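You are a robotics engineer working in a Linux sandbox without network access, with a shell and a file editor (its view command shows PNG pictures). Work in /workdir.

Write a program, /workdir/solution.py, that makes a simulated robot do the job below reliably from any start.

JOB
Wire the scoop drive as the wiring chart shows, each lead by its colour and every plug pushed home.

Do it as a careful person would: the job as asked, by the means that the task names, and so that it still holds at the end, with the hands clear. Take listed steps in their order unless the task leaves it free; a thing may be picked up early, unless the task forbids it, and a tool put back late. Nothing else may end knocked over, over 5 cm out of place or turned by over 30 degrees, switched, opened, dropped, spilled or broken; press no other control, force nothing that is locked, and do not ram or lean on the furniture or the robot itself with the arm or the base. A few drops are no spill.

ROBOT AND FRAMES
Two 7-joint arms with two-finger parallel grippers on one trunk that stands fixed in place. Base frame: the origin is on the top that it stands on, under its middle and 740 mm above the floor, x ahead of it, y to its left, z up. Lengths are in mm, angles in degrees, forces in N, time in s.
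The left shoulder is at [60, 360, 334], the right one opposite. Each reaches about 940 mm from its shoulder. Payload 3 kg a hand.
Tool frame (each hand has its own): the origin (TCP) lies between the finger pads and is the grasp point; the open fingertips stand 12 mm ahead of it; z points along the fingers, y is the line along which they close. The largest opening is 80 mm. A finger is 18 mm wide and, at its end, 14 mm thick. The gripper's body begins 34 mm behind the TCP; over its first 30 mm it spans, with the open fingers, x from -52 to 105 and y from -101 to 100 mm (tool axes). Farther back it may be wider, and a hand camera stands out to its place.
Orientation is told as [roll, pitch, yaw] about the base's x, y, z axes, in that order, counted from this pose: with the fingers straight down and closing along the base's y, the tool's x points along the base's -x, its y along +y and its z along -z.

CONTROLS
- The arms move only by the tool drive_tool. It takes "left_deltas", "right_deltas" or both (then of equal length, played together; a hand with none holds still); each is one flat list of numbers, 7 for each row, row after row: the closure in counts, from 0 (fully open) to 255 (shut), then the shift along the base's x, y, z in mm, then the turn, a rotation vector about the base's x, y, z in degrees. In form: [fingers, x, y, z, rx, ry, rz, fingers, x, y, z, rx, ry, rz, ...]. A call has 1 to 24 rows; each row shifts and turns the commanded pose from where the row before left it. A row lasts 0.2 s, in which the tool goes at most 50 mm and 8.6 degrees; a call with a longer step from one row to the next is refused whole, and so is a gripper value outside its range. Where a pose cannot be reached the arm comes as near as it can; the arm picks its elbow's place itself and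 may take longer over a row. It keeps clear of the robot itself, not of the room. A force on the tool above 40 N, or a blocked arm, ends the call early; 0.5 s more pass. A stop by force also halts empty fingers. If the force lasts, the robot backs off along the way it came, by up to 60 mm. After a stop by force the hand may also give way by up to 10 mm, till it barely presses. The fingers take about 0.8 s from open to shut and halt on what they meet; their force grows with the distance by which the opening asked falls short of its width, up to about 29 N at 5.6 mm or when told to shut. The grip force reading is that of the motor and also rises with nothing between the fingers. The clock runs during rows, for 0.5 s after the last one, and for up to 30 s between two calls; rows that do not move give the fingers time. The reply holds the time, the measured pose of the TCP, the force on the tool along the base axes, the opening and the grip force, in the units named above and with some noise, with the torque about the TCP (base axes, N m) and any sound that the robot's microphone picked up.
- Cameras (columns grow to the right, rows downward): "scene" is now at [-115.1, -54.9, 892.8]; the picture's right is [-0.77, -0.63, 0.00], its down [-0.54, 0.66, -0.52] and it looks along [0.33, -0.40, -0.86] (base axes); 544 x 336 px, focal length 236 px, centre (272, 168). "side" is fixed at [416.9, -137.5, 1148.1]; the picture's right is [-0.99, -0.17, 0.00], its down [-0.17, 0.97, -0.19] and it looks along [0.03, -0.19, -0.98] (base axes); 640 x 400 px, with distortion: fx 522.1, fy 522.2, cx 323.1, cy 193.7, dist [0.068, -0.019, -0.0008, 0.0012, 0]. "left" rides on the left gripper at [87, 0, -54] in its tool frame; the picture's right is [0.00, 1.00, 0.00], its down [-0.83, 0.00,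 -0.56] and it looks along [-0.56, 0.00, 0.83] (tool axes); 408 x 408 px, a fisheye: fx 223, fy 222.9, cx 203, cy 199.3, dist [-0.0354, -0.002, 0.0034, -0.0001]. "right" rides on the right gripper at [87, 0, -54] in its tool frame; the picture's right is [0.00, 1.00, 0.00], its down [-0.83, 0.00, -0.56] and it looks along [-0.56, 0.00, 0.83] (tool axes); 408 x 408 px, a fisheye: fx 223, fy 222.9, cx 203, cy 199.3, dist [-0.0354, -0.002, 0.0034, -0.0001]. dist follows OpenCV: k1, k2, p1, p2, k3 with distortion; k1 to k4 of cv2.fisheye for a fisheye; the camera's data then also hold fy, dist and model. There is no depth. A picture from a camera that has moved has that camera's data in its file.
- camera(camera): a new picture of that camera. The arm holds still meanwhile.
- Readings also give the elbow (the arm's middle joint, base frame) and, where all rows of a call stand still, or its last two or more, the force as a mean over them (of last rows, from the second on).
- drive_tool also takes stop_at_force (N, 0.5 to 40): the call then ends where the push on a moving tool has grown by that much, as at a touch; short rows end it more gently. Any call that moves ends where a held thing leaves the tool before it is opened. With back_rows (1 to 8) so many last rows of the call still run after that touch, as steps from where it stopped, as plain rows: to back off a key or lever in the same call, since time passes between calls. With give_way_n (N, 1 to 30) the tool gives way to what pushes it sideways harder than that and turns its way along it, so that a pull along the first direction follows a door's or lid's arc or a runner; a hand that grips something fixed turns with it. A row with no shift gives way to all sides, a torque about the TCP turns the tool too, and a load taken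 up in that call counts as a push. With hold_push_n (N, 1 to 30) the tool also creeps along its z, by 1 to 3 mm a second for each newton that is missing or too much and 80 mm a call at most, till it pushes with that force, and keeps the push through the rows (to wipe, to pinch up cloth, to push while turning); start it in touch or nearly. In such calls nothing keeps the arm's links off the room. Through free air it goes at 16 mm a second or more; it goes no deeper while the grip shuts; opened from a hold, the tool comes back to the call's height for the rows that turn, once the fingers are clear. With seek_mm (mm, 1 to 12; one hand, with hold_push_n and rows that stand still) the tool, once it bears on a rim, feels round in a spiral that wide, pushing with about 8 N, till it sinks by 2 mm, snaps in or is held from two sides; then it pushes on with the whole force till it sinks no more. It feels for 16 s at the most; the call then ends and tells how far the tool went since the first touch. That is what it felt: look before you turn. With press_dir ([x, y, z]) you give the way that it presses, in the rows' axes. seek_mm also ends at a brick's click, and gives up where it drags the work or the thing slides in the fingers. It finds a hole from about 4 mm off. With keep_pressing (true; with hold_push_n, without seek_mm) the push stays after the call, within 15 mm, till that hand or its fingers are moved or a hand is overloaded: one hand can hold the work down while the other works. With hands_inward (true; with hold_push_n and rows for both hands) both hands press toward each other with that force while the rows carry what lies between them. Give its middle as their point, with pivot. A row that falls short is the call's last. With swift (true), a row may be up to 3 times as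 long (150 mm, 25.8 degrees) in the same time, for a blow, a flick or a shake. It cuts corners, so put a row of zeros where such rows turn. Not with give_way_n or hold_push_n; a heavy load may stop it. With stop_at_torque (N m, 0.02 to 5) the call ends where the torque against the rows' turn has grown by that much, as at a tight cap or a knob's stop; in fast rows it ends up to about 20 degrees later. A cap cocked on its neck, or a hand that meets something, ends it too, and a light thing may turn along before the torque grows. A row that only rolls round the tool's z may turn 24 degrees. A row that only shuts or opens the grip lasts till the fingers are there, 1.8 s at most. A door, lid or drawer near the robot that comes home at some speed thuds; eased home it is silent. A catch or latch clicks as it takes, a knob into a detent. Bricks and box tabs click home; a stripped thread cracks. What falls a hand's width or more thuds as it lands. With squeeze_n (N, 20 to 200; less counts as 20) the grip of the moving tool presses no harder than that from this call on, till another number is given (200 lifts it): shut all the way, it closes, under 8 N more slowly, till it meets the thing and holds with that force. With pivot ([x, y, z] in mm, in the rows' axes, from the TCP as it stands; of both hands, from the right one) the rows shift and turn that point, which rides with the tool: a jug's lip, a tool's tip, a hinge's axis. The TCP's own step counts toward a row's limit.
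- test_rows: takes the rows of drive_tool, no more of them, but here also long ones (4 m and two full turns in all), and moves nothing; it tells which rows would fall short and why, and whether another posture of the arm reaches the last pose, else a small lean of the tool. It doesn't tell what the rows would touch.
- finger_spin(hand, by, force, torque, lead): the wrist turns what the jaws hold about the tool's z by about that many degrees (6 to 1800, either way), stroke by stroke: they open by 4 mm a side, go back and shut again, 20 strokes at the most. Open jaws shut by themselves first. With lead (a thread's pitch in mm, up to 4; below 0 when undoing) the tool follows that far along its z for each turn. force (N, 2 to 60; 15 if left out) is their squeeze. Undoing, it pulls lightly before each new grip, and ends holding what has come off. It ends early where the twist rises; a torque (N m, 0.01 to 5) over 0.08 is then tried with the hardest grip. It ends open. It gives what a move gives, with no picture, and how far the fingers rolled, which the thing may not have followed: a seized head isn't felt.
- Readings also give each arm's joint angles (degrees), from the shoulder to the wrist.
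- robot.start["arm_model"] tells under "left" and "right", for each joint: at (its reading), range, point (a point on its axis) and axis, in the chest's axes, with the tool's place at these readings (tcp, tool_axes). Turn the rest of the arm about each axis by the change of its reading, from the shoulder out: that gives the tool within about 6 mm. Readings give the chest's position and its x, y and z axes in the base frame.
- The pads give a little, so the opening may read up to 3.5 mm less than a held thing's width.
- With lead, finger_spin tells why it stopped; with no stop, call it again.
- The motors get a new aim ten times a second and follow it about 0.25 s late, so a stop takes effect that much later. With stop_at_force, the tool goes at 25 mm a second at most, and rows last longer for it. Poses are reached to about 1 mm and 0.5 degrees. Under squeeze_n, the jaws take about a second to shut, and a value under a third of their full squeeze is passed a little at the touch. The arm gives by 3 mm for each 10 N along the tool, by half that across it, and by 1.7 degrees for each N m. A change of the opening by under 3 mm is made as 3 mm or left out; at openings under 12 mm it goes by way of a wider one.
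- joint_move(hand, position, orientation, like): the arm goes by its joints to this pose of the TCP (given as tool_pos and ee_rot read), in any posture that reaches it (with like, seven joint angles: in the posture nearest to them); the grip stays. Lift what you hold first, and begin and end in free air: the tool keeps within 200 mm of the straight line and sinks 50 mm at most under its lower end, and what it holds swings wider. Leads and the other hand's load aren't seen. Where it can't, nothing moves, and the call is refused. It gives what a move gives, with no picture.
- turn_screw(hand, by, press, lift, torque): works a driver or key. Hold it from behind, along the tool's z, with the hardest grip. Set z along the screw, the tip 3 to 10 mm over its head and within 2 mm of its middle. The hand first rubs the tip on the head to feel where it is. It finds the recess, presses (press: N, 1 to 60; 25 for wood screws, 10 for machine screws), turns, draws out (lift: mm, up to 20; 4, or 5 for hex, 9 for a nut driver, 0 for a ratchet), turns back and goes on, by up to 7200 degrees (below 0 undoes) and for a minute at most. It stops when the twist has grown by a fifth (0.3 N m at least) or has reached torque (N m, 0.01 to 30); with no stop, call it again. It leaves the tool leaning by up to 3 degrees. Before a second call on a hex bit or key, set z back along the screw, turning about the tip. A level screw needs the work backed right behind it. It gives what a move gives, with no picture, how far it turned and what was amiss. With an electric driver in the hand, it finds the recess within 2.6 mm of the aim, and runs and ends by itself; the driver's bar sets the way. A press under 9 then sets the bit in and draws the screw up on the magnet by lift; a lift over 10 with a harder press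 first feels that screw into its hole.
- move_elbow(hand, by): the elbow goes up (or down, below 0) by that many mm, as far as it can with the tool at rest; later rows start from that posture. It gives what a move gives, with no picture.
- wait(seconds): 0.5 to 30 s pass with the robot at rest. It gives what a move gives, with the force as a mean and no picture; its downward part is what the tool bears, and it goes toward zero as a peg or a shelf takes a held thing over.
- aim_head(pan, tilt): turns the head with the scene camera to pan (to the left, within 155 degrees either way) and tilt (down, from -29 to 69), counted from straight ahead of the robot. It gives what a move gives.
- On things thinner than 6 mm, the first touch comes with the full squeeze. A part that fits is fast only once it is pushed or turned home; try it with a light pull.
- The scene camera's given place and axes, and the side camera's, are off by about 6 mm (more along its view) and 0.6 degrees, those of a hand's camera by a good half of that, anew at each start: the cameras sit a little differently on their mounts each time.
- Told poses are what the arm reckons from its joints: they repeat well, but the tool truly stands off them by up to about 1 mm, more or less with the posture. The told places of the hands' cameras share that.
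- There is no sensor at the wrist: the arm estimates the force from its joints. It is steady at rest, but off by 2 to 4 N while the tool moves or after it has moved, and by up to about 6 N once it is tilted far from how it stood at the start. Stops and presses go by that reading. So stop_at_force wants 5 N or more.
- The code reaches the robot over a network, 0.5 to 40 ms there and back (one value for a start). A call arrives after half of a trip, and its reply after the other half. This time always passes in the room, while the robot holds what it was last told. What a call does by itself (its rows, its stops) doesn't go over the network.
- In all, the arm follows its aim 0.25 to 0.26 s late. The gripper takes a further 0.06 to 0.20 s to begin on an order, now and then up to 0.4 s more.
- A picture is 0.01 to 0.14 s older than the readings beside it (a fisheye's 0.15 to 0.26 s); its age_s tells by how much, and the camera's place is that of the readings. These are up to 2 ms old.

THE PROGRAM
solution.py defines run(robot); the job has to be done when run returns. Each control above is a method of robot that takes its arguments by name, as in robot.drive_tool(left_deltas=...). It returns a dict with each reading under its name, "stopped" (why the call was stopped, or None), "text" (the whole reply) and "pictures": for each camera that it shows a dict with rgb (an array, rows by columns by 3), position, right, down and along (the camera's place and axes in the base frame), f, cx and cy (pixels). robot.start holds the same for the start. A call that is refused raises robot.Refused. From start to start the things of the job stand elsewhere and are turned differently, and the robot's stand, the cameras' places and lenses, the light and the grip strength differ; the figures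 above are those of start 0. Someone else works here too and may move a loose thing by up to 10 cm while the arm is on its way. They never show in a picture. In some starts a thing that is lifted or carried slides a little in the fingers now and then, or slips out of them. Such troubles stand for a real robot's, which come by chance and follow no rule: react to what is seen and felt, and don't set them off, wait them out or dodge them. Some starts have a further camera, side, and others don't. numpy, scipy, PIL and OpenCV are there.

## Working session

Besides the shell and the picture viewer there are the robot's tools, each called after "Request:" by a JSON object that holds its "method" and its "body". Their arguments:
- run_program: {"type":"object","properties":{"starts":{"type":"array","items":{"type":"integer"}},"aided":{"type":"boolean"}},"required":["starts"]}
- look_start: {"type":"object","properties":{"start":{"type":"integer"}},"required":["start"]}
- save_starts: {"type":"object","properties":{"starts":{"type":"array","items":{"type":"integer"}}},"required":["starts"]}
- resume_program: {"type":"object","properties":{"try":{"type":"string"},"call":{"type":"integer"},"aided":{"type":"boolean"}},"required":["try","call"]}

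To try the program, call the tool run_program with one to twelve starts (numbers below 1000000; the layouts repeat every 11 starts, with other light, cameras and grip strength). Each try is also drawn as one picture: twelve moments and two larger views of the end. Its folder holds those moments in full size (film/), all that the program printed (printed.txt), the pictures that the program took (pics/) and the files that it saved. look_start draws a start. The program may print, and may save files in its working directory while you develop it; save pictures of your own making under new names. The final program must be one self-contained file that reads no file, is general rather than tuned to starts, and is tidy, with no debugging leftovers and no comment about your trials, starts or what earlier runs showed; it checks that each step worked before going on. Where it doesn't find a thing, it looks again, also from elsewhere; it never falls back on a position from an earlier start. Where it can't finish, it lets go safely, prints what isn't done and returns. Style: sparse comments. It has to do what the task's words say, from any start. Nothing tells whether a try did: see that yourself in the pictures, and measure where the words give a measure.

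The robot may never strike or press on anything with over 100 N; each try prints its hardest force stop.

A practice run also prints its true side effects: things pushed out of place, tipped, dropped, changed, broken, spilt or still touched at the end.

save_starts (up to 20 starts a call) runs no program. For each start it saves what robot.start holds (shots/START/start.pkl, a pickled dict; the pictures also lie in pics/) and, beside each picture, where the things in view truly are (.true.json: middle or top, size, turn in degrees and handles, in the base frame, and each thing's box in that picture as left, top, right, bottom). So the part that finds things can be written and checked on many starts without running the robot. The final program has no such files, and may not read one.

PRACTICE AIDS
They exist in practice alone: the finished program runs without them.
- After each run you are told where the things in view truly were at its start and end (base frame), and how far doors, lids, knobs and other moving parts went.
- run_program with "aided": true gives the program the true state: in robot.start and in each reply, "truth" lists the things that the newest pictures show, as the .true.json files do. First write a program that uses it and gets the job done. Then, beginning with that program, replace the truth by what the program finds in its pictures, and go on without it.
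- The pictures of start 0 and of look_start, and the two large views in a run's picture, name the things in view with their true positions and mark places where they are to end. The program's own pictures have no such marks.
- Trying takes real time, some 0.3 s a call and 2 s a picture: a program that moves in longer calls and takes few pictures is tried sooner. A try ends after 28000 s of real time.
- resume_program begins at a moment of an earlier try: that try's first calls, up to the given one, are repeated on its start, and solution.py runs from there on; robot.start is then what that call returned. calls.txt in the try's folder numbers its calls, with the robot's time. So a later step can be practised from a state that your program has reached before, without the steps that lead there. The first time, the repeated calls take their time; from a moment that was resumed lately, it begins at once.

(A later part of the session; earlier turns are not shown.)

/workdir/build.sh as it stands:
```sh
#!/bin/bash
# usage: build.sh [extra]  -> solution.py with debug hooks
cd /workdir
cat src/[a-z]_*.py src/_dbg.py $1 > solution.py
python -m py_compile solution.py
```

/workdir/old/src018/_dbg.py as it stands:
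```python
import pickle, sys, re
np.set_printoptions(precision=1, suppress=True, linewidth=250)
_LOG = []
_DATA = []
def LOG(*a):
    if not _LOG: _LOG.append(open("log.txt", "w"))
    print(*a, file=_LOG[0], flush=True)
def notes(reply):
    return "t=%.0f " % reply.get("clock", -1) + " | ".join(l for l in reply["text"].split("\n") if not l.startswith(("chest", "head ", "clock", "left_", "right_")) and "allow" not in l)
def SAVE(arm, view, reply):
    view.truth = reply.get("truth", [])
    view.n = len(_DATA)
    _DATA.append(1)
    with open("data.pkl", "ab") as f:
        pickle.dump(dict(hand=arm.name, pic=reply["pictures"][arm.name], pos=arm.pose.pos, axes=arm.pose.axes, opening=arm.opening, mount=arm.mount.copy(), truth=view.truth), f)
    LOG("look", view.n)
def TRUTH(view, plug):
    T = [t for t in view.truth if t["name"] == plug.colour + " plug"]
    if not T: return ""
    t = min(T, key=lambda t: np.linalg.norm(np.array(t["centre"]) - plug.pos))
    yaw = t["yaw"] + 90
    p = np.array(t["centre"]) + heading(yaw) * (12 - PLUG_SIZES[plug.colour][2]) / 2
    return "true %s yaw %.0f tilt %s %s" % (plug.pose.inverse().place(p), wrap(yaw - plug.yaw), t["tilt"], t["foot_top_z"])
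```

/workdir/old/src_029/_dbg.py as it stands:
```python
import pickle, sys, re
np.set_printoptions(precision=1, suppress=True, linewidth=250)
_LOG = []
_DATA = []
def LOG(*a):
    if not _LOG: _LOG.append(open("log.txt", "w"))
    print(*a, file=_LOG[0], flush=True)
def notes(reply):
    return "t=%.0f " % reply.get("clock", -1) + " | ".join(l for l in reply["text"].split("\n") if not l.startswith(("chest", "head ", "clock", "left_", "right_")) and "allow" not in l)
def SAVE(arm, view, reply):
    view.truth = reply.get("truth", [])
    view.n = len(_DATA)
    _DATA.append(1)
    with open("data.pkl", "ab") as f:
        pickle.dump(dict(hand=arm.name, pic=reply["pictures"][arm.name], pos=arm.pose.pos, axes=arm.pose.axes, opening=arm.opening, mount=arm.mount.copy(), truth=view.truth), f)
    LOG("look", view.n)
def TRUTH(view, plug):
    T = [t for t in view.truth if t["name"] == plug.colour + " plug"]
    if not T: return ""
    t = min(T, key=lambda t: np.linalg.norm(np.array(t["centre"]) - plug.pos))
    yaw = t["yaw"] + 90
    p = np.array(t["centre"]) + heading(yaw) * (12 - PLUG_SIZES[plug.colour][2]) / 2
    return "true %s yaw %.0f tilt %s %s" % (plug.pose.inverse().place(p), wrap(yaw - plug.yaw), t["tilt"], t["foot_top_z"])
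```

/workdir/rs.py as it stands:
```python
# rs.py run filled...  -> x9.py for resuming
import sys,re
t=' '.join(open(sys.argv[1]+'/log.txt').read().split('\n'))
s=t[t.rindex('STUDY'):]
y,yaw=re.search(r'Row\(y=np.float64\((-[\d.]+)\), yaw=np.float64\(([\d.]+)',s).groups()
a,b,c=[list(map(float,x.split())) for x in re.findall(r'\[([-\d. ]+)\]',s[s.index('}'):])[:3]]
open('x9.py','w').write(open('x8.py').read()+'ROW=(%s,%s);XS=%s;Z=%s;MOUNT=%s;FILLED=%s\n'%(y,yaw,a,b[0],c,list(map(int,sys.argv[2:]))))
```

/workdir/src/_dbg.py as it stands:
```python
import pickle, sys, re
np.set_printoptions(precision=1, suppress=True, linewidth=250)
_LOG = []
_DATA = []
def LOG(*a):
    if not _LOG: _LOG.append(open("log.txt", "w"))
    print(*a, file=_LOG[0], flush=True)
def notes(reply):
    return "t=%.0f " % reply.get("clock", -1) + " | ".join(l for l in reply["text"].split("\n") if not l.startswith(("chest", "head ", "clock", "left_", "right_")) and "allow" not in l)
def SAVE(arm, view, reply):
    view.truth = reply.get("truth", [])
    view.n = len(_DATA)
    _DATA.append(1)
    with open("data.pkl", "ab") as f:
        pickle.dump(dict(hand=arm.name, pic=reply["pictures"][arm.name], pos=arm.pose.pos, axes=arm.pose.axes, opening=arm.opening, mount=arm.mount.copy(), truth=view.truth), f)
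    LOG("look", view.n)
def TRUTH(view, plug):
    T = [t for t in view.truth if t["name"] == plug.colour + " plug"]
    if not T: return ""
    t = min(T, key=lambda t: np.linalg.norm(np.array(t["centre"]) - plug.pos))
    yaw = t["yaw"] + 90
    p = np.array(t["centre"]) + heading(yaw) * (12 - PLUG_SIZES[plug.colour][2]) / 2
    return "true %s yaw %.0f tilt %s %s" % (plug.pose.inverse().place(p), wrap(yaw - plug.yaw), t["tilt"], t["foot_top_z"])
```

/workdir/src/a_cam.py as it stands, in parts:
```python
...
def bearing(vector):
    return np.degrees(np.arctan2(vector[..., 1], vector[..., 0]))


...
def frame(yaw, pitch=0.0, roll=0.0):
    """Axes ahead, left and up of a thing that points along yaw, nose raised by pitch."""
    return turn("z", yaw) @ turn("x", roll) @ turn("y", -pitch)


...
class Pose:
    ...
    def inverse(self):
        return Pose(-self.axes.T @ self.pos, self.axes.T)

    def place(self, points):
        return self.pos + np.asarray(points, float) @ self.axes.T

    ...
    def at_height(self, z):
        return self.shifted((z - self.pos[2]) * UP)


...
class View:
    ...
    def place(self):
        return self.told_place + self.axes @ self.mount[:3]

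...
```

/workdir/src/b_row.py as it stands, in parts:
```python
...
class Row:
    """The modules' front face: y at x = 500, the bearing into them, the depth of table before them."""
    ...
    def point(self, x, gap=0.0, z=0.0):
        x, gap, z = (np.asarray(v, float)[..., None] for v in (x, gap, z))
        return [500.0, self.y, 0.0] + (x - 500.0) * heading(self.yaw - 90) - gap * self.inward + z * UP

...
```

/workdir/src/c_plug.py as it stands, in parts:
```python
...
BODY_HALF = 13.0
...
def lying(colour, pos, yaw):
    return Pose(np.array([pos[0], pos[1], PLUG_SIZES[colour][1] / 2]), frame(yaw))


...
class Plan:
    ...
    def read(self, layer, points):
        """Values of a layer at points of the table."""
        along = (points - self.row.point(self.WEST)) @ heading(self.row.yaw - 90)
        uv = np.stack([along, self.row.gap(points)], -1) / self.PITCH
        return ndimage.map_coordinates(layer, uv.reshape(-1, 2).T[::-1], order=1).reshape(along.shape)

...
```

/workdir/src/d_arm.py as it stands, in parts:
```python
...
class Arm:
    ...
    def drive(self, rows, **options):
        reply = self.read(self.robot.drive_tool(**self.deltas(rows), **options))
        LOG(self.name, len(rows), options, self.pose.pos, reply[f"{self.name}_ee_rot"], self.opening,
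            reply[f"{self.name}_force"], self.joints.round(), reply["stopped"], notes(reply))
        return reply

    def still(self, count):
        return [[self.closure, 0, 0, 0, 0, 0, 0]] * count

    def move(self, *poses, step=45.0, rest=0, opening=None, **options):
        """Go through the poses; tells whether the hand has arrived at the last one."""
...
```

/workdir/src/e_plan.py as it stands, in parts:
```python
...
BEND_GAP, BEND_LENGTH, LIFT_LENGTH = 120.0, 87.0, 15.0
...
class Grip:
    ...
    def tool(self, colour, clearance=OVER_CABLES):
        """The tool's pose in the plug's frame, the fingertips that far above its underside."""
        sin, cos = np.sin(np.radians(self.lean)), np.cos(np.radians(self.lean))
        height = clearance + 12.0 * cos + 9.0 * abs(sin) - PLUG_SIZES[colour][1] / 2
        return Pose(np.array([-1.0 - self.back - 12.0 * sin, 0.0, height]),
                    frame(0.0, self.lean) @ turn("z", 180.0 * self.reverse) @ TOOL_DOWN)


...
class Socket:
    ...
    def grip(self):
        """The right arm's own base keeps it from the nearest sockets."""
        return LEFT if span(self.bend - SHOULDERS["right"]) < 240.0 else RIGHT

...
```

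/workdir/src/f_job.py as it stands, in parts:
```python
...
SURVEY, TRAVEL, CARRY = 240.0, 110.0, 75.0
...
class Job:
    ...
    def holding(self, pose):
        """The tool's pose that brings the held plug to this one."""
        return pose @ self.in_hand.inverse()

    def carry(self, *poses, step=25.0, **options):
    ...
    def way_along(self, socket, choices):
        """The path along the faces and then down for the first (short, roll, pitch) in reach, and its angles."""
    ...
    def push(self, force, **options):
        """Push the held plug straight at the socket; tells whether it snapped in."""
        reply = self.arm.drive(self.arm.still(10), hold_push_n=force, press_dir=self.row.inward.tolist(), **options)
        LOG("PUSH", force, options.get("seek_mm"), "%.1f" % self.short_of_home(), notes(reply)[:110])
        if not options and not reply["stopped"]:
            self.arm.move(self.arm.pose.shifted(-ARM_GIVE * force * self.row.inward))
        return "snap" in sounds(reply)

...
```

```bash
cd /workdir && awk '/^MOVE insert red/{c++} c==1' runs/034_start112/log.txt | head -48 | cut -c1-290; echo; awk '/^MOVE insert red/{c++} c==2' runs/034_start115/log.txt | sed -n 10,26p | cut -c1-290
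```

```text
MOVE insert red (312,143,177) leftR s142 via (312,120,171) v40 -> (368,139,6)
right 13 {} [ 449.4 -450.2  331.3] [0.1, 0.2, -0.1] 0.0 [0.9, 0.4, 1.8] [-16. -26.   2. 145.   1.  61. -14.] None t=126 
jump right [ 210.  -730.1  380.3] [-69. -28.   1. 140.   1.  69.  -0.] None t=128 
jump right [-170.3 -688.2  399.4] [-121.  -28.   -3.  137.   -2.   71.    1.] None t=130 
left 15 {} [ 299.2 -310.3  239.4] [-0.1, 10.0, -89.8] 80.1 [0.2, 0.8, 1.8] [ 43.  50.  46.  68. -35.  85.  -3.] None t=135 
left 4 {} [ 331.6 -319.    71. ] [-0.1, 10.0, -90.3] 80.1 [0.4, 0.0, 2.8] [ 46.  66.  40.  63. -41.  74.  -5.] None t=137 
left 6 {} [ 331.6 -319.    70.9] [-0.1, 10.0, -90.3] 80.1 [0.5, 0.2, 2.8] [ 46.  66.  40.  63. -41.  74.  -5.] None t=139 
look 18
left 6 {} [ 330.8 -318.5   70.8] [0.0, 10.0, -90.3] 23.4 [0.2, 0.9, 2.3] [ 46.  66.  40.  64. -41.  73.  -4.] None t=141 
look 19
left 1 {} [ 331.3 -318.6  110.5] [0.0, 9.9, -90.3] 23.4 [0.7, -0.4, 0.5] [ 45.  62.  41.  64. -40.  76.  -5.] None t=143 
left 13 {} [ 314.6 -342.2  110.5] [0.0, 7.9, -3.3] 31.5 [-1.5, 0.2, 0.4] [ 47.  59.  33.  68. -24.  64.  75.] None t=146 
look 20
CLOSE [ 1.1 -0.7  0. ] -2 0.79 lit 1.8 
left 2 {} [ 316.3 -343.9   39.8] [0.0, 8.0, -5.2] 21.3 [-0.8, -1.5, 1.0] [ 49.  66.  31.  64. -25.  60.  73.] None t=148 
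left 1 {'stop_at_force': 12} [ 315.9 -342.6   17.5] [0.1, 8.0, -5.6] 21.3 [-0.7, -0.3, 1.2] [ 50.  68.  30.  63. -25.  58.  72.] None t=149 
left 5 {} [ 315.8 -342.6   17.4] [0.1, 8.0, -5.6] 12.2 [-0.7, -0.2, 1.5] [ 50.  68.  30.  63. -25.  58.  72.] None t=151 
left 4 {} [ 314.3 -320.    74.1] [-0.2, 8.0, -8.5] 12.2 [0.1, -0.3, 0.7] [ 44.  59.  34.  75. -26.  58.  71.] None t=153 
test [ 141.6 -242.    43.2] left hand would fall short: row 1, 2, 3 (row 1: the arm would meet the robot's body; short by 10.0 mm and 5.0 degrees; no clear posture reaches the last pose from here; it does with the tool turned by
test [ 141.6 -240.    43.3] left hand would fall short: row 3, 4, 5 (row 3: the arm would meet the robot's body; short by 58.0 mm and 0.0 degrees; no clear posture reaches the last pose from here; it does with the tool turned by
test [ 141.6 -233.    43.6] left hand would fall short: row 3, 4, 5 (row 3: the arm would meet the other arm; short by 31.0 mm and 0.0 degrees; no clear posture reaches the last pose from here; it does with the tool turned by [-
test [ 143.8 -231.8   44.3] left hand would fall short: row 4, 5, 6 (row 4: the arm would meet the robot's body; short by 4.0 mm and 0.0 degrees; no clear posture reaches the last pose from here; it does with the tool turned by 
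test [ 145.4 -230.6   44.4] every row is in reach
left 21 {} [ 144.1 -230.9   65.7] [-20.1, 7.7, -92.8] 12.2 [-1.2, 1.3, 1.8] [ 29.  57.  54. 104. -33.  56.   5.] None t=158 
left 3 {} [ 146.2 -230.4   43.6] [-20.2, 7.1, -92.8] 12.2 [0.8, -1.6, 0.3] [ 29.  59.  53. 104. -35.  54.   5.] None t=159 
ANGLES [20, 0]
left 1 {} [ 145.6 -228.5   44.3] [-20.2, 7.9, -92.8] 12.2 [0.0, -1.9, 0.3] [ 30.  59.  53. 104. -35.  55.   5.] None t=160 
left 10 {'hold_push_n': 26.0, 'press_dir': [-0.001665659260853757, 0.9999986127886512, 0.0], 'seek_mm': 4} [ 145.7 -222.3   46.6] [-20.8, 3.9, -90.6] 12.2 [-1.6, 0.5, 0.0] [ 26.  58.  54. 109. -35.  48.   6.] stopped in row 10 (left hand): it sank and bears again, or is held from two sides
PUSH 26.0 4 7.5 t=169 the left tool went since the first touch: [0.7, 2.4, 1.4] | stopped in row 10 (left hand): it sank and b
left 2 {} [ 145.2 -228.7   46.3] [-20.8, 3.8, -90.7] 12.2 [-0.8, 2.1, 1.6] [ 27.  58.  53. 108. -35.  48.   6.] None t=170 
left 1 {} [ 145.5 -228.7   46.5] [-20.8, 3.8, -90.7] 12.2 [-0.7, 2.0, 1.6] [ 27.  58.  53. 108. -35.  48.   6.] None t=171 
left 1 {} [ 146.2 -228.8   45. ] [-20.0, 7.7, -92.5] 12.2 [-0.7, 0.5, 1.2] [ 30.  58.  53. 104. -34.  54.   5.] None t=171 
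left 10 {'hold_push_n': 26.0, 'press_dir': [-0.001665659260853757, 0.9999986127886512, 0.0], 'seek_mm': 8} [ 145.1 -222.2   44.9] [-20.8, 7.0, -91.6] 12.2 [1.2, -1.0, 1.3] [ 29.  58.  53. 106. -33.  52.   5.] stopped in row 10 (left hand): it sank and bears again, or is held from two sides
PUSH 26.0 8 6.8 t=178 the left tool went since the first touch: [0.2, 2.4, -0.5] | stopped in row 10 (left hand): it sank and 
left 2 {} [ 144.7 -229.3   44.6] [-20.7, 6.9, -91.7] 12.2 [0.2, 0.3, 0.4] [ 30.  58.  52. 105. -33.  53.   5.] None t=179 
left 1 {} [ 144.9 -229.3   44.7] [-20.7, 6.9, -91.7] 12.2 [0.3, 0.1, 0.5] [ 30.  58.  52. 105. -33.  53.   5.] None t=180 
SETBACK the plug did not click home [ 144.9 -229.3   44.7] 12.2 [ 30.  58.  52. 105. -33.  53.   5.]
left 3 {} [ 145.5 -230.    44.7] [-20.7, 6.9, -91.7] 12.2 [0.0, 0.4, 0.0] [ 30.  58.  52. 104. -33.  53.   5.] None t=181 left hand out of reach, approached as far as the arm can: row 1 (row 1: the arm would meet the robot's body; short by 4.0 mm and 0.0 degrees)
left 2 {} [ 145.1 -230.4  110.3] [-20.8, 7.0, -91.6] 12.2 [-0.1, 0.6, -0.1] [ 26.  52.  58. 106. -28.  58.   4.] None t=182 
left 16 {} [ 185.1 -256.9  102.4] [-16.2, 7.1, -70.9] 12.2 [-1.0, 1.1, 0.8] [ 29.  51.  52. 103. -28.  51.  21.] None t=183 left hand out of reach, approached as far as the arm can: row 5 (row 5: the arm would meet the robot's body; short by 16.0 mm and 7.0 degrees)
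SETBACK in let_go the arm fell short
left 3 {} [ 184.5 -256.2  102.2] [-16.1, 7.5, -70.9] 21.3 [-0.5, -0.3, -0.5] [ 29.  51.  52. 103. -28.  52.  21.] None t=185 heard: thud
left 1 {} [ 184.8 -256.3  110.5] [-16.0, 7.5, -70.8] 21.3 [-0.3, 0.6, 0.3] [ 29.  50.  53. 103. -28.  53.  21.] None t=185 
left 19 {} [450.5 149.5 479.8] [-0.2, 0.1, 0.2] 21.3 [0.8, 0.2, 0.0] [-18. -28.  37. 118.  16.  84.  14.] None t=190 
jump left [451.  149.1 479.3] [ 27. -21.   1. 119.   1.  82.  28.] None t=192 
jump right [ 210.1 -729.4  379.7] [-70. -28.   1. 140.   1.  69.  -1.] None t=194 
jump right [ 450.4 -449.9  330. ] [-38. -28.  24. 145.  12.  62. -23.] None t=196 
right 15 {} [ 739.9 -369.6  240. ] [5.4, 9.9, 90.8] 0.0 [0.0, -0.9, 1.6] [-22.  35.  31.  86. -28.  72. -75.] None t=199 

left 1 {'stop_at_force': 12} [ 346.3 -337.4   17.5] [0.1, 7.9, 175.3] 21.1 [-0.7, 0.0, 1.5] [ 50.  65.  27.  70. -42.  51. -95.] None t=192 
left 5 {} [ 346.4 -337.4   17.5] [0.1, 7.9, 175.3] 12.2 [-0.7, -0.1, 1.5] [ 50.  65.  27.  70. -42.  51. -95.] None t=194 
left 4 {} [ 346.9 -338.8   75.2] [0.1, 7.7, 176.8] 12.2 [0.8, 1.5, -0.3] [ 49.  59.  29.  73. -40.  55. -95.] None t=195 
test [ 251.6 -191.6   43. ] every row is in reach
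left 12 {} [ 251.5 -246.    75.5] [-0.1, 8.5, -90.2] 12.2 [-0.5, -0.9, 1.7] [ 56.  41.  20.  99. -20.  51.  -5.] None t=198 
left 7 {} [ 250.8 -190.9   43. ] [0.0, 9.8, -90.3] 12.2 [-2.3, -2.5, 0.6] [ 53.  38.  19. 110. -22.  44.  -4.] None t=200 
angles (0.0, 2.5)
left 2 {} [ 251.7 -179.2   43. ] [-0.1, 10.9, -89.9] 12.2 [-1.6, -0.4, 1.3] [ 53.  37.  18. 112. -21.  45.  -4.] None t=201 
left 10 {'hold_push_n': 26.0, 'press_dir': [0.0023248394045945744, 0.9999972975572198, 0.0], 'seek_mm': 4} [ 251.2 -172.7   44.7] [0.3, 8.1, -90.6] 12.2 [4.8, -11.9, -10.4] [ 52.  35.  19. 116. -22.  40.  -4.] None t=218 the left tool went since the first touch: [-0.6, 4.0, 1.6]
PUSH 26.0 4 7.5 t=218 the left tool went since the first touch: [-0.6, 4.0, 1.6]
left 2 {} [ 251.2 -174.6   44.5] [0.0, 8.7, -90.7] 12.2 [3.6, 0.9, -7.0] [ 52.  36.  19. 115. -22.  41.  -4.] None t=219 
left 1 {} [ 248.5 -181.3   47.7] [0.3, 8.1, -90.6] 12.2 [0.8, -1.3, -1.0] [ 52.  36.  19. 114. -22.  41.  -4.] None t=220 
SETBACK the arm fell short [ 248.5 -181.3   47.7] 12.2 [ 52.  36.  19. 114. -22.  41.  -4.]
left 3 {} [ 248.5 -196.5   47. ] [0.3, 8.1, -90.6] 12.2 [-0.9, -0.1, 0.2] [ 53.  38.  19. 111. -22.  43.  -4.] None t=221 
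left 2 {} [ 248.3 -196.   109.9] [0.3, 8.1, -90.6] 12.2 [0.8, -0.6, -0.7] [ 51.  30.  22. 112. -19.  48.  -6.] None t=222 
left 14 {} [ 345.4 -294.4   33.6] [0.1, 8.4, -177.9] 12.2 [-1.8, 1.0, 0.0] [ 46.  56.  27.  84. -42.  47. -86.] None t=225 
left 1 {'stop_at_force': 10} [ 345.  -293.7   18.9] [0.2, 7.7, -178.4] 12.2 [-0.7, -0.3, -1.0] [ 46.  58.  27.  84. -42.  46. -86.] None t=226 
```

```bash
cd /workdir && for r in runs/0*_start2 runs/029_start101 runs/034_start112; do echo $r; grep -A14 "^ANGLES" $r/log.txt 2>/dev/null| grep -v "^test" | sed "s/'press_dir': \[[^]]*\],\?//" | grep -B1 -A0 "^PUSH" | grep -v "^--" | cut -c1-170; done
```

```text
runs/007_start2
runs/008_start2
runs/012_start2
runs/013_start2
runs/024_start2
runs/025_start2
left 10 {'hold_push_n': 26.0,  'seek_mm': 4} [ 146.3 -222.1   47.9] [-21.3, 2.8, -91.1] 12.0 [1.6, -2.0, -1.5] [ 27.  56.  52. 110. -32.  46.   3.] stopped in row 10 (lef
PUSH 26.0 4 6.4 t=170 the left tool went since the first touch: [0.8, 2.9, 1.7] | stopped in row 10 (left hand): it sank and b
left 10 {'hold_push_n': 30.0, } [ 145.2 -221.    45.6] [-20.1, 6.3, -92.3] 12.2 [-4.0, -29.7, -8.8] [ 56.  40.  23. 109.   4.  45. -19.] None t=178 
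PUSH 30.0 None 4.6 t=178 
left 10 {'hold_push_n': 26.0,  'seek_mm': 8} [ 146.3 -221.2   46.3] [-20.9, 4.3, -90.1] 12.2 [0.3, -1.4, 0.6] [ 54.  40.  24. 111.   5.  42. -19.] stopped in row 10 (left
PUSH 26.0 8 5.3 t=190 the left tool went since the first touch: [1.0, 3.0, 1.0] | stopped in row 10 (left hand): it sank and b
runs/029_start101
left 10 {'hold_push_n': 26.0,  'seek_mm': 4} [ 144.5 -221.6   48. ] [-20.7, 2.6, -91.2] 12.2 [0.0, -1.1, 0.5] [ 29.  54.  50. 111. -30.  45.   2.] stopped in row 10 (left
PUSH 26.0 4 7.5 t=159 the left tool went since the first touch: [3.2, 4.8, 4.5] | stopped in row 10 (left hand): it sank and b
left 10 {'hold_push_n': 26.0,  'seek_mm': 8} [ 144.1 -221.9   47.4] [-19.7, 4.1, -91.1] 12.2 [-1.2, -2.8, 0.5] [ 31.  53.  49. 110. -29.  46.   2.] stopped in row 10 (lef
PUSH 26.0 8 7.5 t=172 the left tool went since the first touch: [3.2, 4.5, 3.8] | stopped in row 10 (left hand): it sank and b
left 10 {'hold_push_n': 26.0,  'seek_mm': 4} [ 143.  -217.3   44.9] [-19.5, 4.8, -92.1] 12.2 [-0.2, -2.1, -0.5] [ 30.  54.  50. 110. -31.  47.   3.] stopped in row 10 (le
PUSH 26.0 4 2.7 t=269 the left tool went since the first touch: [0.1, 7.2, 0.9] | heard: snap | stopped in row 10 (left hand):
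runs/034_start112
left 10 {'hold_push_n': 26.0,  'seek_mm': 4} [ 145.7 -222.3   46.6] [-20.8, 3.9, -90.6] 12.2 [-1.6, 0.5, 0.0] [ 26.  58.  54. 109. -35.  48.   6.] stopped in row 10 (left
PUSH 26.0 4 7.5 t=169 the left tool went since the first touch: [0.7, 2.4, 1.4] | stopped in row 10 (left hand): it sank and b
left 10 {'hold_push_n': 26.0,  'seek_mm': 8} [ 145.1 -222.2   44.9] [-20.8, 7.0, -91.6] 12.2 [1.2, -1.0, 1.3] [ 29.  58.  53. 106. -33.  52.   5.] stopped in row 10 (left
PUSH 26.0 8 6.8 t=178 the left tool went since the first touch: [0.2, 2.4, -0.5] | stopped in row 10 (left hand): it sank and 
left 10 {'hold_push_n': 26.0,  'seek_mm': 4} [ 145.6 -222.5   48.7] [-21.2, 2.4, -92.1] 12.2 [0.1, -2.3, 1.0] [ 26.  57.  54. 110. -35.  47.   4.] stopped in row 10 (left
PUSH 26.0 4 7.9 t=292 the left tool went since the first touch: [0.7, 1.2, 2.9] | stopped in row 10 (left hand): it sank and b
left 10 {'hold_push_n': 26.0,  'seek_mm': 8} [ 146.2 -222.4   48.4] [-20.9, 3.6, -90.6] 12.2 [-0.9, -3.1, -0.1] [ 27.  56.  53. 109. -33.  47.   5.] stopped in row 10 (le
PUSH 26.0 8 7.7 t=304 the left tool went since the first touch: [1.2, 1.2, 1.9] | stopped in row 10 (left hand): it sank and b
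left 10 {'hold_push_n': 26.0,  'seek_mm': 4} [ 145.2 -219.7   45.8] [-20.6, 3.2, -90.8] 12.2 [-0.2, -1.4, -0.7] [ 29.  54.  50. 110. -30.  45.   3.] stopped in row 10 (le
PUSH 26.0 4 5.0 t=886 the left tool went since the first touch: [0.6, 4.7, 1.4] | stopped in row 10 (left hand): it sank and b
left 10 {'hold_push_n': 30.0, } [ 145.  -216.6   46.3] [-19.9, 6.4, -92.3] 12.2 [-3.0, -29.9, -3.8] [ 31.  54.  50. 109. -29.  49.   2.] None t=893 heard: snap
PUSH 30.0 None 1.3 t=893 heard: snap
```

```bash
cd /workdir && cat > ps.py <<'E'
import sys,re,collections
# outcome of each insertion's pushes, by hand and socket
S=collections.defaultdict(list)
for r in sys.argv[1:]:
    try: L=open(r+'/log.txt').read().split('\n')
    except: continue
    key=None
    for l in L:
        if l.startswith('MOVE'):
            m=re.match(r'MOVE (\w+) (\w+) \S+ (\S+) s(\d+)',l);key=None
            if m and m[1]=='insert':
                lay=int(r.split('start')[1])%11
                x=int(m[4])-50*(lay==1);k=min(range(10),key=lambda i:abs([140,252,318,415,465,515,565,662,728,840][i]-x))
                key=(k,m[2],m[3]);S[key].append([r[5:].replace('_start','/')])
        elif l.startswith('PUSH') and key:
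            m=l.split();S[key][-1].append(m[3]+('+' if 'snap' in l else 'N'))
for k in sorted(S):
    v=[x for x in S[k] if len(x)>1];bad=[x for x in v if not x[1].endswith('+')]
    print(k,len(v),'first miss',len(bad),' ; '.join(' '.join(x) for x in bad))
E
python ps.py runs/02[7-9]_* runs/034_*
```

```text
(0, 'red', 'leftR') 32 first miss 7 027/18 8.4N 4.6+ ; 029/101 7.5N 7.5N ; 034/112 7.5N 6.8N ; 034/112 7.9N 7.7N ; 034/112 5.0N 1.3+ ; 034/114 6.0N -0.5+ ; 034/117 9.0N 8.9N
(1, 'red', 'leftR') 27 first miss 2 029/103 8.9N 7.7N ; 034/115 7.5N
(1, 'red', 'right') 4 first miss 1 027/12 9.0N 7.8N
(2, 'orange', 'right') 28 first miss 6 027/12 6.0N 6.7+ ; 027/4 5.6N 1.2+ ; 028/4 7.0N 6.7N ; 028/4 5.7N 3.9+ ; 034/114 2.8N 0.3+ ; 034/116 3.5N 0.7+
(3, 'orange', 'right') 28 first miss 1 029/108 -6.4N -6.4N
(4, 'black', 'right') 28 first miss 0 
(5, 'green', 'right') 28 first miss 1 027/12 6.2N 1.7+
(6, 'blue', 'right') 28 first miss 0 
(7, 'black', 'right') 28 first miss 2 028/4 5.5N -0.9+ ; 029/101 6.4N 5.5N 1.8+
(8, 'green', 'right') 29 first miss 1 027/4 3.9N
(9, 'blue', 'right') 28 first miss 3 027/12 6.7N 0.8+ ; 029/100 7.5N 2.8+ ; 034/111 6.1N 1.2+
```

```bash
cd /workdir && awk '$2>155 && $2<183' runs/034_start112/calls.txt; awk '$2>278 && $2<306' runs/034_start112/calls.txt; cat x8.py; python rs.py runs/034_start112; tail -1 x9.py
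```

```text
81 157.8 s drive_tool
82 158.9 s drive_tool
83 159.6 s drive_tool
84 168.9 s drive_tool
85 169.9 s drive_tool
86 170.6 s drive_tool
87 171.3 s drive_tool
88 178.4 s drive_tool
89 179.3 s drive_tool
90 180.1 s drive_tool
91 180.8 s drive_tool
92 181.7 s drive_tool
137 292.5 s drive_tool
138 293.5 s drive_tool
139 294.2 s drive_tool
140 294.9 s drive_tool
141 304.3 s drive_tool
142 305.2 s drive_tool
143 305.9 s drive_tool
def study(self):
    self.right.move(self.right.pose.at_height(240))
    self.row = row = Row(*ROW, 298.0)
    self.right.mount[:] = MOUNT
    places = row.point(np.array(XS), 0.0, Z)
    for colour, terminals in dict(red=(0,1),orange=(2,3),black=(4,7),green=(5,8),blue=(6,9)).items():
        west, east = (Socket(colour, places[k], places[k] - BEND_GAP * row.inward, filled=k in FILLED) for k in terminals)
        west.twin, east.twin = east, west
        self.sockets += [west, east]
    return True
Job.study = study
ROW=(-199.30926540615096,90.09543528988344);XS=[141.6, 252.4, 318.1, 415.2, 465.3, 515.4, 565.3, 662.4, 728.5, 840.8];Z=33.9;MOUNT=[-0.6, -0.9, 0.8, -0.1, -0.1, 0.0];FILLED=[]
```

```bash
cd /workdir && cat > x11.py <<'E'

def setup(robot, Y=-199.31, YAW=90.095, X=141.6, Z=33.9, colour="red", hand="left"):
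    job = Job(robot); arm = job.arm = getattr(job, hand)
    arm.closure = 255.0
    job.row = row = Row(Y, YAW, 298.0)
    p = row.point(X, 0.0, Z)
    socket = Socket(colour, p, p - BEND_GAP * row.inward)
    job.in_hand = socket.grip.tool(colour).inverse()
    def show(tag):
        r = robot.camera(camera=hand)
        held = arm.pose @ job.in_hand
        T = [t for t in r.get("truth", []) if t["name"] == colour + " plug"]
        t = min(T, key=lambda t: np.linalg.norm(np.array(t["centre"]) - held.pos)) if T else None
        LOG("SHOW", tag, "est", held.place([-1, 0, 0]), "pitch %.1f yaw %.1f" % (np.degrees(np.arcsin(held.axes[2, 0])), bearing(held.axes[:, 0])), "true", t and (t["centre"], t["yaw"], t["tilt"], t["foot_top_z"]), r["left_wrist_torque"] if "left_wrist_torque" in r else "")
    return job, arm, socket, show

def run(robot):
    job, arm, socket, show = setup(robot)
    show("before")
    job.push(26.0, seek_mm=4); show("seek")
    held = arm.pose @ job.in_hand
    tip = held.place([BODY_HALF + 10, 0, 0])
    axes = frame(job.row.yaw, 0.0, 20.0)
    arm.move(job.holding(Pose(tip - (BODY_HALF + 10) * axes[:, 0], axes)), rest=2); show("squared")
    job.push(28.0); show("pushed")
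E
./build.sh x11.py
```

```text
(no output)
```

Request:
{"method": "resume_program", "body": {"try": "runs/034_start112", "call": 83, "aided": true}}

```text
start 112: the program ran to its end; ended at 178 s after 8 calls; force stops 0; side effects: wd red lead a is still touched; picture: runs/036_start112/film.png
truly, at the start (base frame, mm): red lead middle [285.0, -449.0, 4.0]; red plug middle [129.0, -461.0, 7.0], turned 92.0 degrees; red plug middle [443.0, -456.0, 7.0], turned -94.0 degrees; orange lead middle [300.0, -263.0, 3.0]; orange plug middle [144.0, -273.0, 7.0], turned 94.0 degrees; orange plug middle [456.0, -250.0, 7.0], turned -85.0 degrees; black lead middle [672.0, -296.0, 7.0]; black plug middle [493.0, -269.0, 6.0], turned 72.0 degrees; black plug middle [849.0, -274.0, 7.0], turned -76.0 degrees; green lead middle [578.0, -329.0, 5.0]; green plug middle [395.0, -336.0, 6.0], turned 86.0 degrees; green plug middle [762.0, -310.0, 6.0], turned -87.0 degrees; blue lead middle [532.0, -448.0, 3.0]; blue plug middle [305.0, -464.0, 7.0], turned 93.0 degrees; blue plug middle [760.0, -438.0, 7.0], turned -86.0 degrees; wiring chart middle [490.0, -16.0, 140.0], turned 0.0 degrees
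truly, at the end (base frame, mm): red lead middle [219.0, -340.0, 20.0]; red plug middle [142.0, -219.0, 38.0], turned 0.0 degrees; red plug middle [355.0, -397.0, 7.0], turned -92.0 degrees; orange lead middle [300.0, -263.0, 3.0]; orange plug middle [456.0, -250.0, 7.0], turned -85.0 degrees; black lead middle [672.0, -296.0, 7.0]; black plug middle [493.0, -269.0, 6.0], turned 72.0 degrees; black plug middle [849.0, -274.0, 7.0], turned -76.0 degrees; green lead middle [578.0, -329.0, 5.0]; green plug middle [395.0, -336.0, 6.0], turned 86.0 degrees; green plug middle [762.0, -310.0, 6.0], turned -87.0 degrees; blue lead middle [531.0, -450.0, 3.0]; blue plug middle [303.0, -464.0, 7.0], turned 93.0 degrees; blue plug middle [760.0, -438.0, 7.0], turned -87.0 degrees; stapler arm middle [9.0, 110.0, 41.0], turned to -0.0 degrees (shut 0.0, open 9.0); stapler middle [10.0, 110.0, 16.0], turned 160.0 degrees
truly, parts that move: stapler arm turns from 0 (shut) to 9 (open) degrees: -0 at the start, -0 to -0 on the way, -0 at the end
```

```bash
cd /workdir && sed "s/'press_dir': \[[^]]*\],\?//" runs/036_start112/log.txt | cut -c1-220; ls runs/036_start112/pics; python - <<'E'
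from PIL import Image
import glob
fs=sorted(glob.glob('/workdir/runs/036_start112/pics/*left.png'))[-4:]
W=Image.new('RGB',(400*len(fs),500))
for i,f in enumerate(fs):
    W.paste(Image.open(f).crop((153,130,253,255)).resize((400,500),Image.LANCZOS),(400*i,0))
W.save('/workdir/v/a.png')
E
```

```text
SHOW before est [ 142.  -226.8   33.7] pitch 0.4 yaw 90.0 true ([142.0, -225.0, 36.0], 0.0, 84, [25.0, 46.0]) 
left 10 {'hold_push_n': 26.0,  'seek_mm': 4} [ 144.7 -222.4   46.2] [-21.0, 4.6, -92.8] 12.2 [0.3, 0.1, 0.2] [ 27.  58.  54. 108. -34.  50.   4.] stopped in row 10 (left hand): it sank and bears again, or is held from tw
PUSH 26.0 4 7.4 t=173 the left tool went since the first touch: [-0.2, 2.0, 1.0] | stopped in row 10 (left hand): it sank and 
SHOW seek est [ 140.7 -221.3   35.7] pitch -2.9 yaw 90.1 true ([141.0, -220.0, 38.0], -1.0, 81, [25.0, 50.0]) 
left 3 {} [ 144.6 -223.    45.3] [-20.2, 7.4, -92.7] 12.2 [0.8, -1.1, -1.2] [ 29.  58.  53. 106. -34.  53.   5.] None t=174 
SHOW squared est [ 140.8 -221.4   34.8] pitch -0.1 yaw 90.1 true ([141.0, -220.0, 37.0], 0.0, 84, [26.0, 48.0]) 
left 10 {'hold_push_n': 28.0, } [ 145.6 -220.7   48.4] [-20.0, 6.2, -92.5] 12.2 [-0.2, -25.9, -3.7] [ 28.  57.  53. 107. -34.  52.   5.] None t=177 
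PUSH 28.0 None 5.4 t=177 
left 1 {} [ 145.7 -220.9   48.1] [-20.3, 7.0, -92.4] 12.2 [1.1, -7.8, 0.5] [ 28.  57.  53. 107. -33.  53.   5.] None t=178 
SHOW pushed est [ 141.9 -219.3   37.6] pitch -0.5 yaw 90.4 true ([142.0, -219.0, 38.0], 0.0, 78, [25.0, 51.0]) 
102_left.json
102_left.png
105_left.json
105_left.png
107_left.json
107_left.png
110_left.json
110_left.png
```

View /workdir/v/a.png

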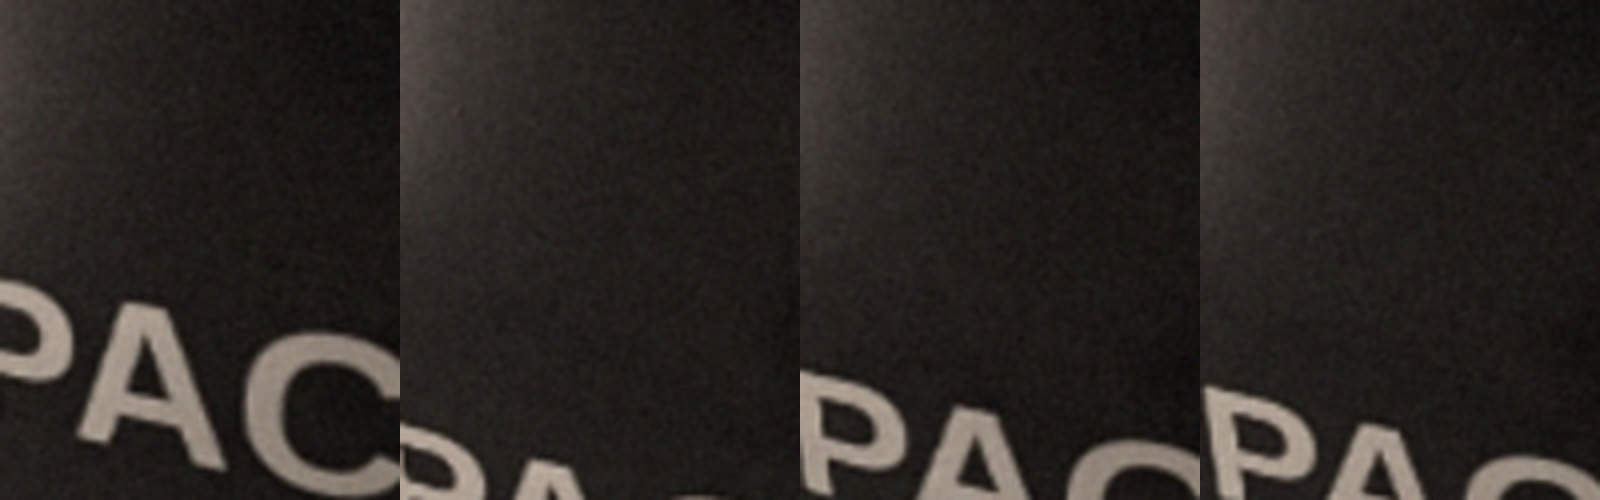

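```bash
cd /workdir && awk '$2>145 && $2<158' runs/034_start112/calls.txt; python - <<'E'
s=open('/workdir/x11.py').read()
open('/workdir/x11base.py','w').write(s[:s.index('def run(')])
E
cat x11base.py > x11.py; cat >> x11.py <<'E'
def run(robot):
    job, arm, socket, show = setup(robot)
    arm.closure = 255 * (1 - 21 / 80)
    show("open")
    arm.move(rest=5, opening=0.0); show("closed")
    arm.move(arm.pose.at_height(CARRY)); show("lifted")
    job.carry(job.holding(lying("red", job.row.point(312, 120), 171)).at_height(CARRY)); show("via")
    path, angles = job.way_along(socket, [(15, 20, 0)])
    for k, p in enumerate(path):
        job.carry(p); show("path%d" % k)
E
./build.sh x11.py
```

```text
70 146.4 s drive_tool
71 146.5 s camera
72 147.6 s drive_tool
73 149.1 s drive_tool
74 150.8 s drive_tool
75 152.8 s drive_tool
76 152.9 s test_rows
77 152.9 s test_rows
78 153.0 s test_rows
79 153.0 s test_rows
80 153.0 s test_rows
81 157.8 s drive_tool
```

View /workdir/runs/036_start112/pics/102_left.png

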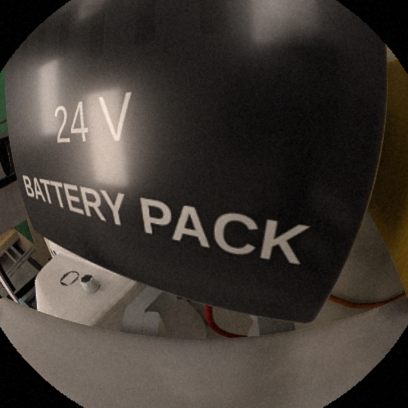

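Request:
{"method": "resume_program", "body": {"try": "runs/034_start112", "call": 73, "aided": true}}

```text
start 112: the program ran to its end; ended at 159 s after 16 calls; force stops 0; side effects: wd red lead a is still touched; picture: runs/037_start112/film.png
truly, at the start (base frame, mm): red lead middle [285.0, -449.0, 4.0]; red plug middle [129.0, -461.0, 7.0], turned 92.0 degrees; red plug middle [443.0, -456.0, 7.0], turned -94.0 degrees; orange lead middle [300.0, -263.0, 3.0]; orange plug middle [144.0, -273.0, 7.0], turned 94.0 degrees; orange plug middle [456.0, -250.0, 7.0], turned -85.0 degrees; black lead middle [672.0, -296.0, 7.0]; black plug middle [493.0, -269.0, 6.0], turned 72.0 degrees; black plug middle [849.0, -274.0, 7.0], turned -76.0 degrees; green lead middle [578.0, -329.0, 5.0]; green plug middle [395.0, -336.0, 6.0], turned 86.0 degrees; green plug middle [762.0, -310.0, 6.0], turned -87.0 degrees; blue lead middle [532.0, -448.0, 3.0]; blue plug middle [305.0, -464.0, 7.0], turned 93.0 degrees; blue plug middle [760.0, -438.0, 7.0], turned -86.0 degrees; wiring chart middle [490.0, -16.0, 140.0], turned 0.0 degrees
truly, at the end (base frame, mm): red lead middle [218.0, -348.0, 15.0]; red plug middle [142.0, -227.0, 35.0], turned 0.0 degrees; red plug middle [355.0, -395.0, 7.0], turned -85.0 degrees; orange lead middle [300.0, -263.0, 3.0]; orange plug middle [456.0, -250.0, 7.0], turned -85.0 degrees; black lead middle [672.0, -296.0, 7.0]; black plug middle [493.0, -269.0, 6.0], turned 72.0 degrees; black plug middle [849.0, -274.0, 7.0], turned -76.0 degrees; green lead middle [578.0, -329.0, 5.0]; green plug middle [395.0, -336.0, 6.0], turned 86.0 degrees; green plug middle [762.0, -310.0, 6.0], turned -87.0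 degrees; blue lead middle [531.0, -450.0, 3.0]; blue plug middle [303.0, -464.0, 7.0], turned 93.0 degrees; blue plug middle [760.0, -438.0, 7.0], turned -87.0 degrees; stapler arm middle [9.0, 110.0, 41.0], turned to -0.0 degrees (shut 0.0, open 9.0); stapler middle [10.0, 110.0, 16.0], turned 160.0 degrees
truly, parts that move: stapler arm turns from 0 (shut) to 9 (open) degrees: -0 at the start, -0 to -0 on the way, -0 at the end
```

```bash
cd /workdir && sed "s/'press_dir': \[[^]]*\],\?//" runs/037_start112/log.txt | cut -c1-220; ls runs/037_start112/pics
```

```text
SHOW open est [ 314.5 -342.4    6.3] pitch 0.0 yaw 174.4 true ([312.0, -343.0, 8.0], 84.0, 83, [-1.0, 18.0]) 
left 5 {} [ 316.  -342.5   17.3] [0.1, 8.0, -5.6] 12.2 [-0.6, -0.1, 1.4] [ 50.  68.  30.  64. -25.  58.  72.] None t=151 
SHOW closed est [ 314.3 -342.3    6.2] pitch 0.0 yaw 174.4 true ([312.0, -343.0, 8.0], 84.0, 83, [-1.0, 18.0]) 
left 2 {} [ 316.1 -342.3   74.6] [0.2, 8.1, -5.6] 12.2 [-0.6, 0.4, 0.5] [ 48.  63.  33.  66. -25.  62.  73.] None t=152 
SHOW lifted est [ 314.4 -342.1   63.5] pitch 0.1 yaw 174.4 true ([312.0, -342.0, 65.0], 84.0, 83, [56.0, 75.0]) 
left 1 {} [ 313.3 -320.5   76. ] [-0.4, 8.2, -8.9] 12.2 [0.4, 0.6, -0.7] [ 44.  59.  34.  75. -26.  58.  71.] None t=153 
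SHOW via est [ 311.6 -320.3   64.9] pitch 0.2 yaw 171.2 true ([309.0, -320.0, 67.0], 81.0, 83, [57.0, 76.0]) 
test [ 145.5 -230.6   44.4] every row is in reach
left 12 {} [ 275.4 -230.4  109.4] [-20.0, 7.3, -92.7] 12.2 [-1.0, -1.4, -0.5] [ 22.  56.  55.  94. -31.  68.  -7.] None t=156 
SHOW path0 est [ 271.6 -228.8   98.9] pitch -0.2 yaw 90.0 true ([272.0, -227.0, 101.0], 0.0, 83, [90.0, 112.0]) 
left 6 {} [ 145.7 -230.8  109.3] [-20.2, 7.7, -92.5] 12.2 [0.4, 1.1, 1.0] [ 26.  53.  58. 105. -30.  59.   5.] None t=158 
SHOW path1 est [ 141.9 -229.1   98.8] pitch 0.2 yaw 90.3 true ([142.0, -227.0, 101.0], 0.0, 84, [90.0, 111.0]) 
left 2 {} [ 145.4 -230.4   64.7] [-20.0, 7.5, -92.6] 12.2 [0.6, -1.2, 0.3] [ 29.  57.  54. 105. -33.  56.   5.] None t=159 
SHOW path2 est [ 141.6 -228.7   54.2] pitch -0.0 yaw 90.1 true ([142.0, -227.0, 56.0], 0.0, 83, [45.0, 67.0]) 
left 1 {} [ 145.5 -230.6   44. ] [-20.1, 7.5, -92.6] 12.2 [0.0, -0.9, 1.4] [ 30.  58.  52. 104. -34.  54.   5.] None t=159 
SHOW path3 est [ 141.7 -228.9   33.5] pitch -0.0 yaw 90.1 true ([142.0, -227.0, 35.0], 0.0, 83, [24.0, 46.0]) 
091_left.json
091_left.png
094_left.json
094_left.png
096_left.json
096_left.png
098_left.json
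098_left.png
101_left.json
101_left.png
103_left.json
103_left.png
105_left.json
105_left.png
108_left.json
108_left.png
```

```bash
cd /workdir && cat x11base.py > x11.py; cat >> x11.py <<'E'
def run(robot):
    job, arm, socket, show = setup(robot)
    arm.move(rest=5, opening=0.0); show("closed")
    for f in (8, 14, 20, 26):
        arm.drive(arm.still(6), hold_push_n=f, press_dir=[0, 0, -1]); show("press %d" % f)
    arm.move(arm.pose.at_height(CARRY)); show("lifted")
E
./build.sh x11.py; grep -h "^CLOSE.*true" runs/02[3-8]_*/log.txt | sed 's/.*lit \([0-9.]*\).*tilt \([0-9]*\).*/\2/' | sort -n | uniq -c
```

```text
      3 80
      2 81
      1 82
      1 83
      4 85
      3 87
      9 88
      9 89
    234 90
      1 93
      2 94
      1 95
```

Request:
{"method": "resume_program", "body": {"try": "runs/034_start112", "call": 73, "aided": true}}

```text
start 112: the program ran to its end; ended at 159 s after 12 calls; force stops 0; side effects: wd red lead a is still touched; picture: runs/038_start112/film.png
truly, at the start (base frame, mm): red lead middle [285.0, -449.0, 4.0]; red plug middle [129.0, -461.0, 7.0], turned 92.0 degrees; red plug middle [443.0, -456.0, 7.0], turned -94.0 degrees; orange lead middle [300.0, -263.0, 3.0]; orange plug middle [144.0, -273.0, 7.0], turned 94.0 degrees; orange plug middle [456.0, -250.0, 7.0], turned -85.0 degrees; black lead middle [672.0, -296.0, 7.0]; black plug middle [493.0, -269.0, 6.0], turned 72.0 degrees; black plug middle [849.0, -274.0, 7.0], turned -76.0 degrees; green lead middle [578.0, -329.0, 5.0]; green plug middle [395.0, -336.0, 6.0], turned 86.0 degrees; green plug middle [762.0, -310.0, 6.0], turned -87.0 degrees; blue lead middle [532.0, -448.0, 3.0]; blue plug middle [305.0, -464.0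, 7.0], turned 93.0 degrees; blue plug middle [760.0, -438.0, 7.0], turned -86.0 degrees; wiring chart middle [490.0, -16.0, 140.0], turned 0.0 degrees
truly, at the end (base frame, mm): red lead middle [464.0, -350.0, 23.0]; red plug middle [311.0, -343.0, 52.0], turned 84.0 degrees; red plug middle [619.0, -368.0, 7.0], turned -93.0 degrees; orange lead middle [300.0, -263.0, 3.0]; orange plug middle [144.0, -273.0, 7.0], turned 94.0 degrees; orange plug middle [456.0, -250.0, 7.0], turned -85.0 degrees; black lead middle [672.0, -296.0, 7.0]; black plug middle [493.0, -269.0, 6.0], turned 72.0 degrees; black plug middle [849.0, -274.0, 7.0], turned -76.0 degrees; green lead middle [578.0, -329.0, 5.0]; green plug middle [394.0, -336.0, 6.0], turned 86.0 degrees; green plug middle [762.0, -310.0, 6.0], turned -87.0 degrees; blue lead middle [531.0, -450.0, 3.0]; blue plug middle [303.0, -464.0, 7.0], turned 93.0 degrees; blue plug middle [760.0, -438.0, 7.0], turned -87.0 degrees; wiring chart middle [490.0, -16.0, 140.0], turned 0.0 degrees
```

```bash
cd /workdir && sed "s/'press_dir': \[[^]]*\],\?//" runs/038_start112/log.txt | cut -c1-220
```

```text
left 5 {} [ 316.1 -342.6   17.3] [0.1, 8.0, -5.6] 12.2 [-0.7, -0.2, 1.5] [ 50.  68.  30.  63. -25.  58.  72.] None t=151 
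SHOW closed est [ 314.4 -342.4    6.2] pitch 0.0 yaw 174.4 true ([312.0, -343.0, 8.0], 85.0, 83, [-1.0, 17.0]) 
left 6 {'hold_push_n': 8, } [ 316.3 -343.1   17.1] [0.0, 8.2, -5.7] 12.2 [-0.6, 0.8, 7.6] [ 50.  69.  30.  63. -25.  58.  72.] None t=153 
SHOW press 8 est [ 314.6 -342.9    6. ] pitch 0.2 yaw 174.3 true ([312.0, -343.0, 8.0], 85.0, 83, [-1.0, 17.0]) 
left 6 {'hold_push_n': 14, } [ 316.4 -344.2   16.6] [-0.1, 8.3, -5.7] 12.2 [-1.2, 2.7, 13.1] [ 50.  69.  30.  63. -25.  59.  72.] None t=154 
SHOW press 14 est [ 314.7 -344.     5.5] pitch 0.3 yaw 174.3 true ([312.0, -344.0, 8.0], 84.0, 85, [-1.0, 16.0]) 
left 6 {'hold_push_n': 20, } [ 317.3 -344.8   14.4] [-0.3, 8.1, -5.7] 12.2 [-0.7, 3.4, 20.4] [ 50.  69.  30.  62. -25.  58.  72.] None t=156 
SHOW press 20 est [ 315.6 -344.7    3.3] pitch 0.1 yaw 174.3 true ([313.0, -345.0, 6.0], 84.0, 90, [0.0, 13.0]) 
left 6 {'hold_push_n': 26, } [ 317.  -345.7   14.2] [-0.3, 7.9, -5.7] 12.2 [-1.7, 5.5, 25.6] [ 50.  69.  30.  62. -25.  58.  72.] None t=158 
SHOW press 26 est [ 315.4 -345.6    3.1] pitch -0.1 yaw 174.3 true ([313.0, -346.0, 6.0], 84.0, 90, [0.0, 13.0]) 
left 2 {} [ 315.  -342.5   59.7] [0.1, 8.3, -5.7] 12.2 [0.3, 0.1, 0.9] [ 49.  64.  31.  66. -23.  61.  72.] None t=159 
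SHOW lifted est [ 313.3 -342.3   48.6] pitch 0.3 yaw 174.3 true ([311.0, -343.0, 52.0], 84.0, 90, [45.0, 59.0]) 
```

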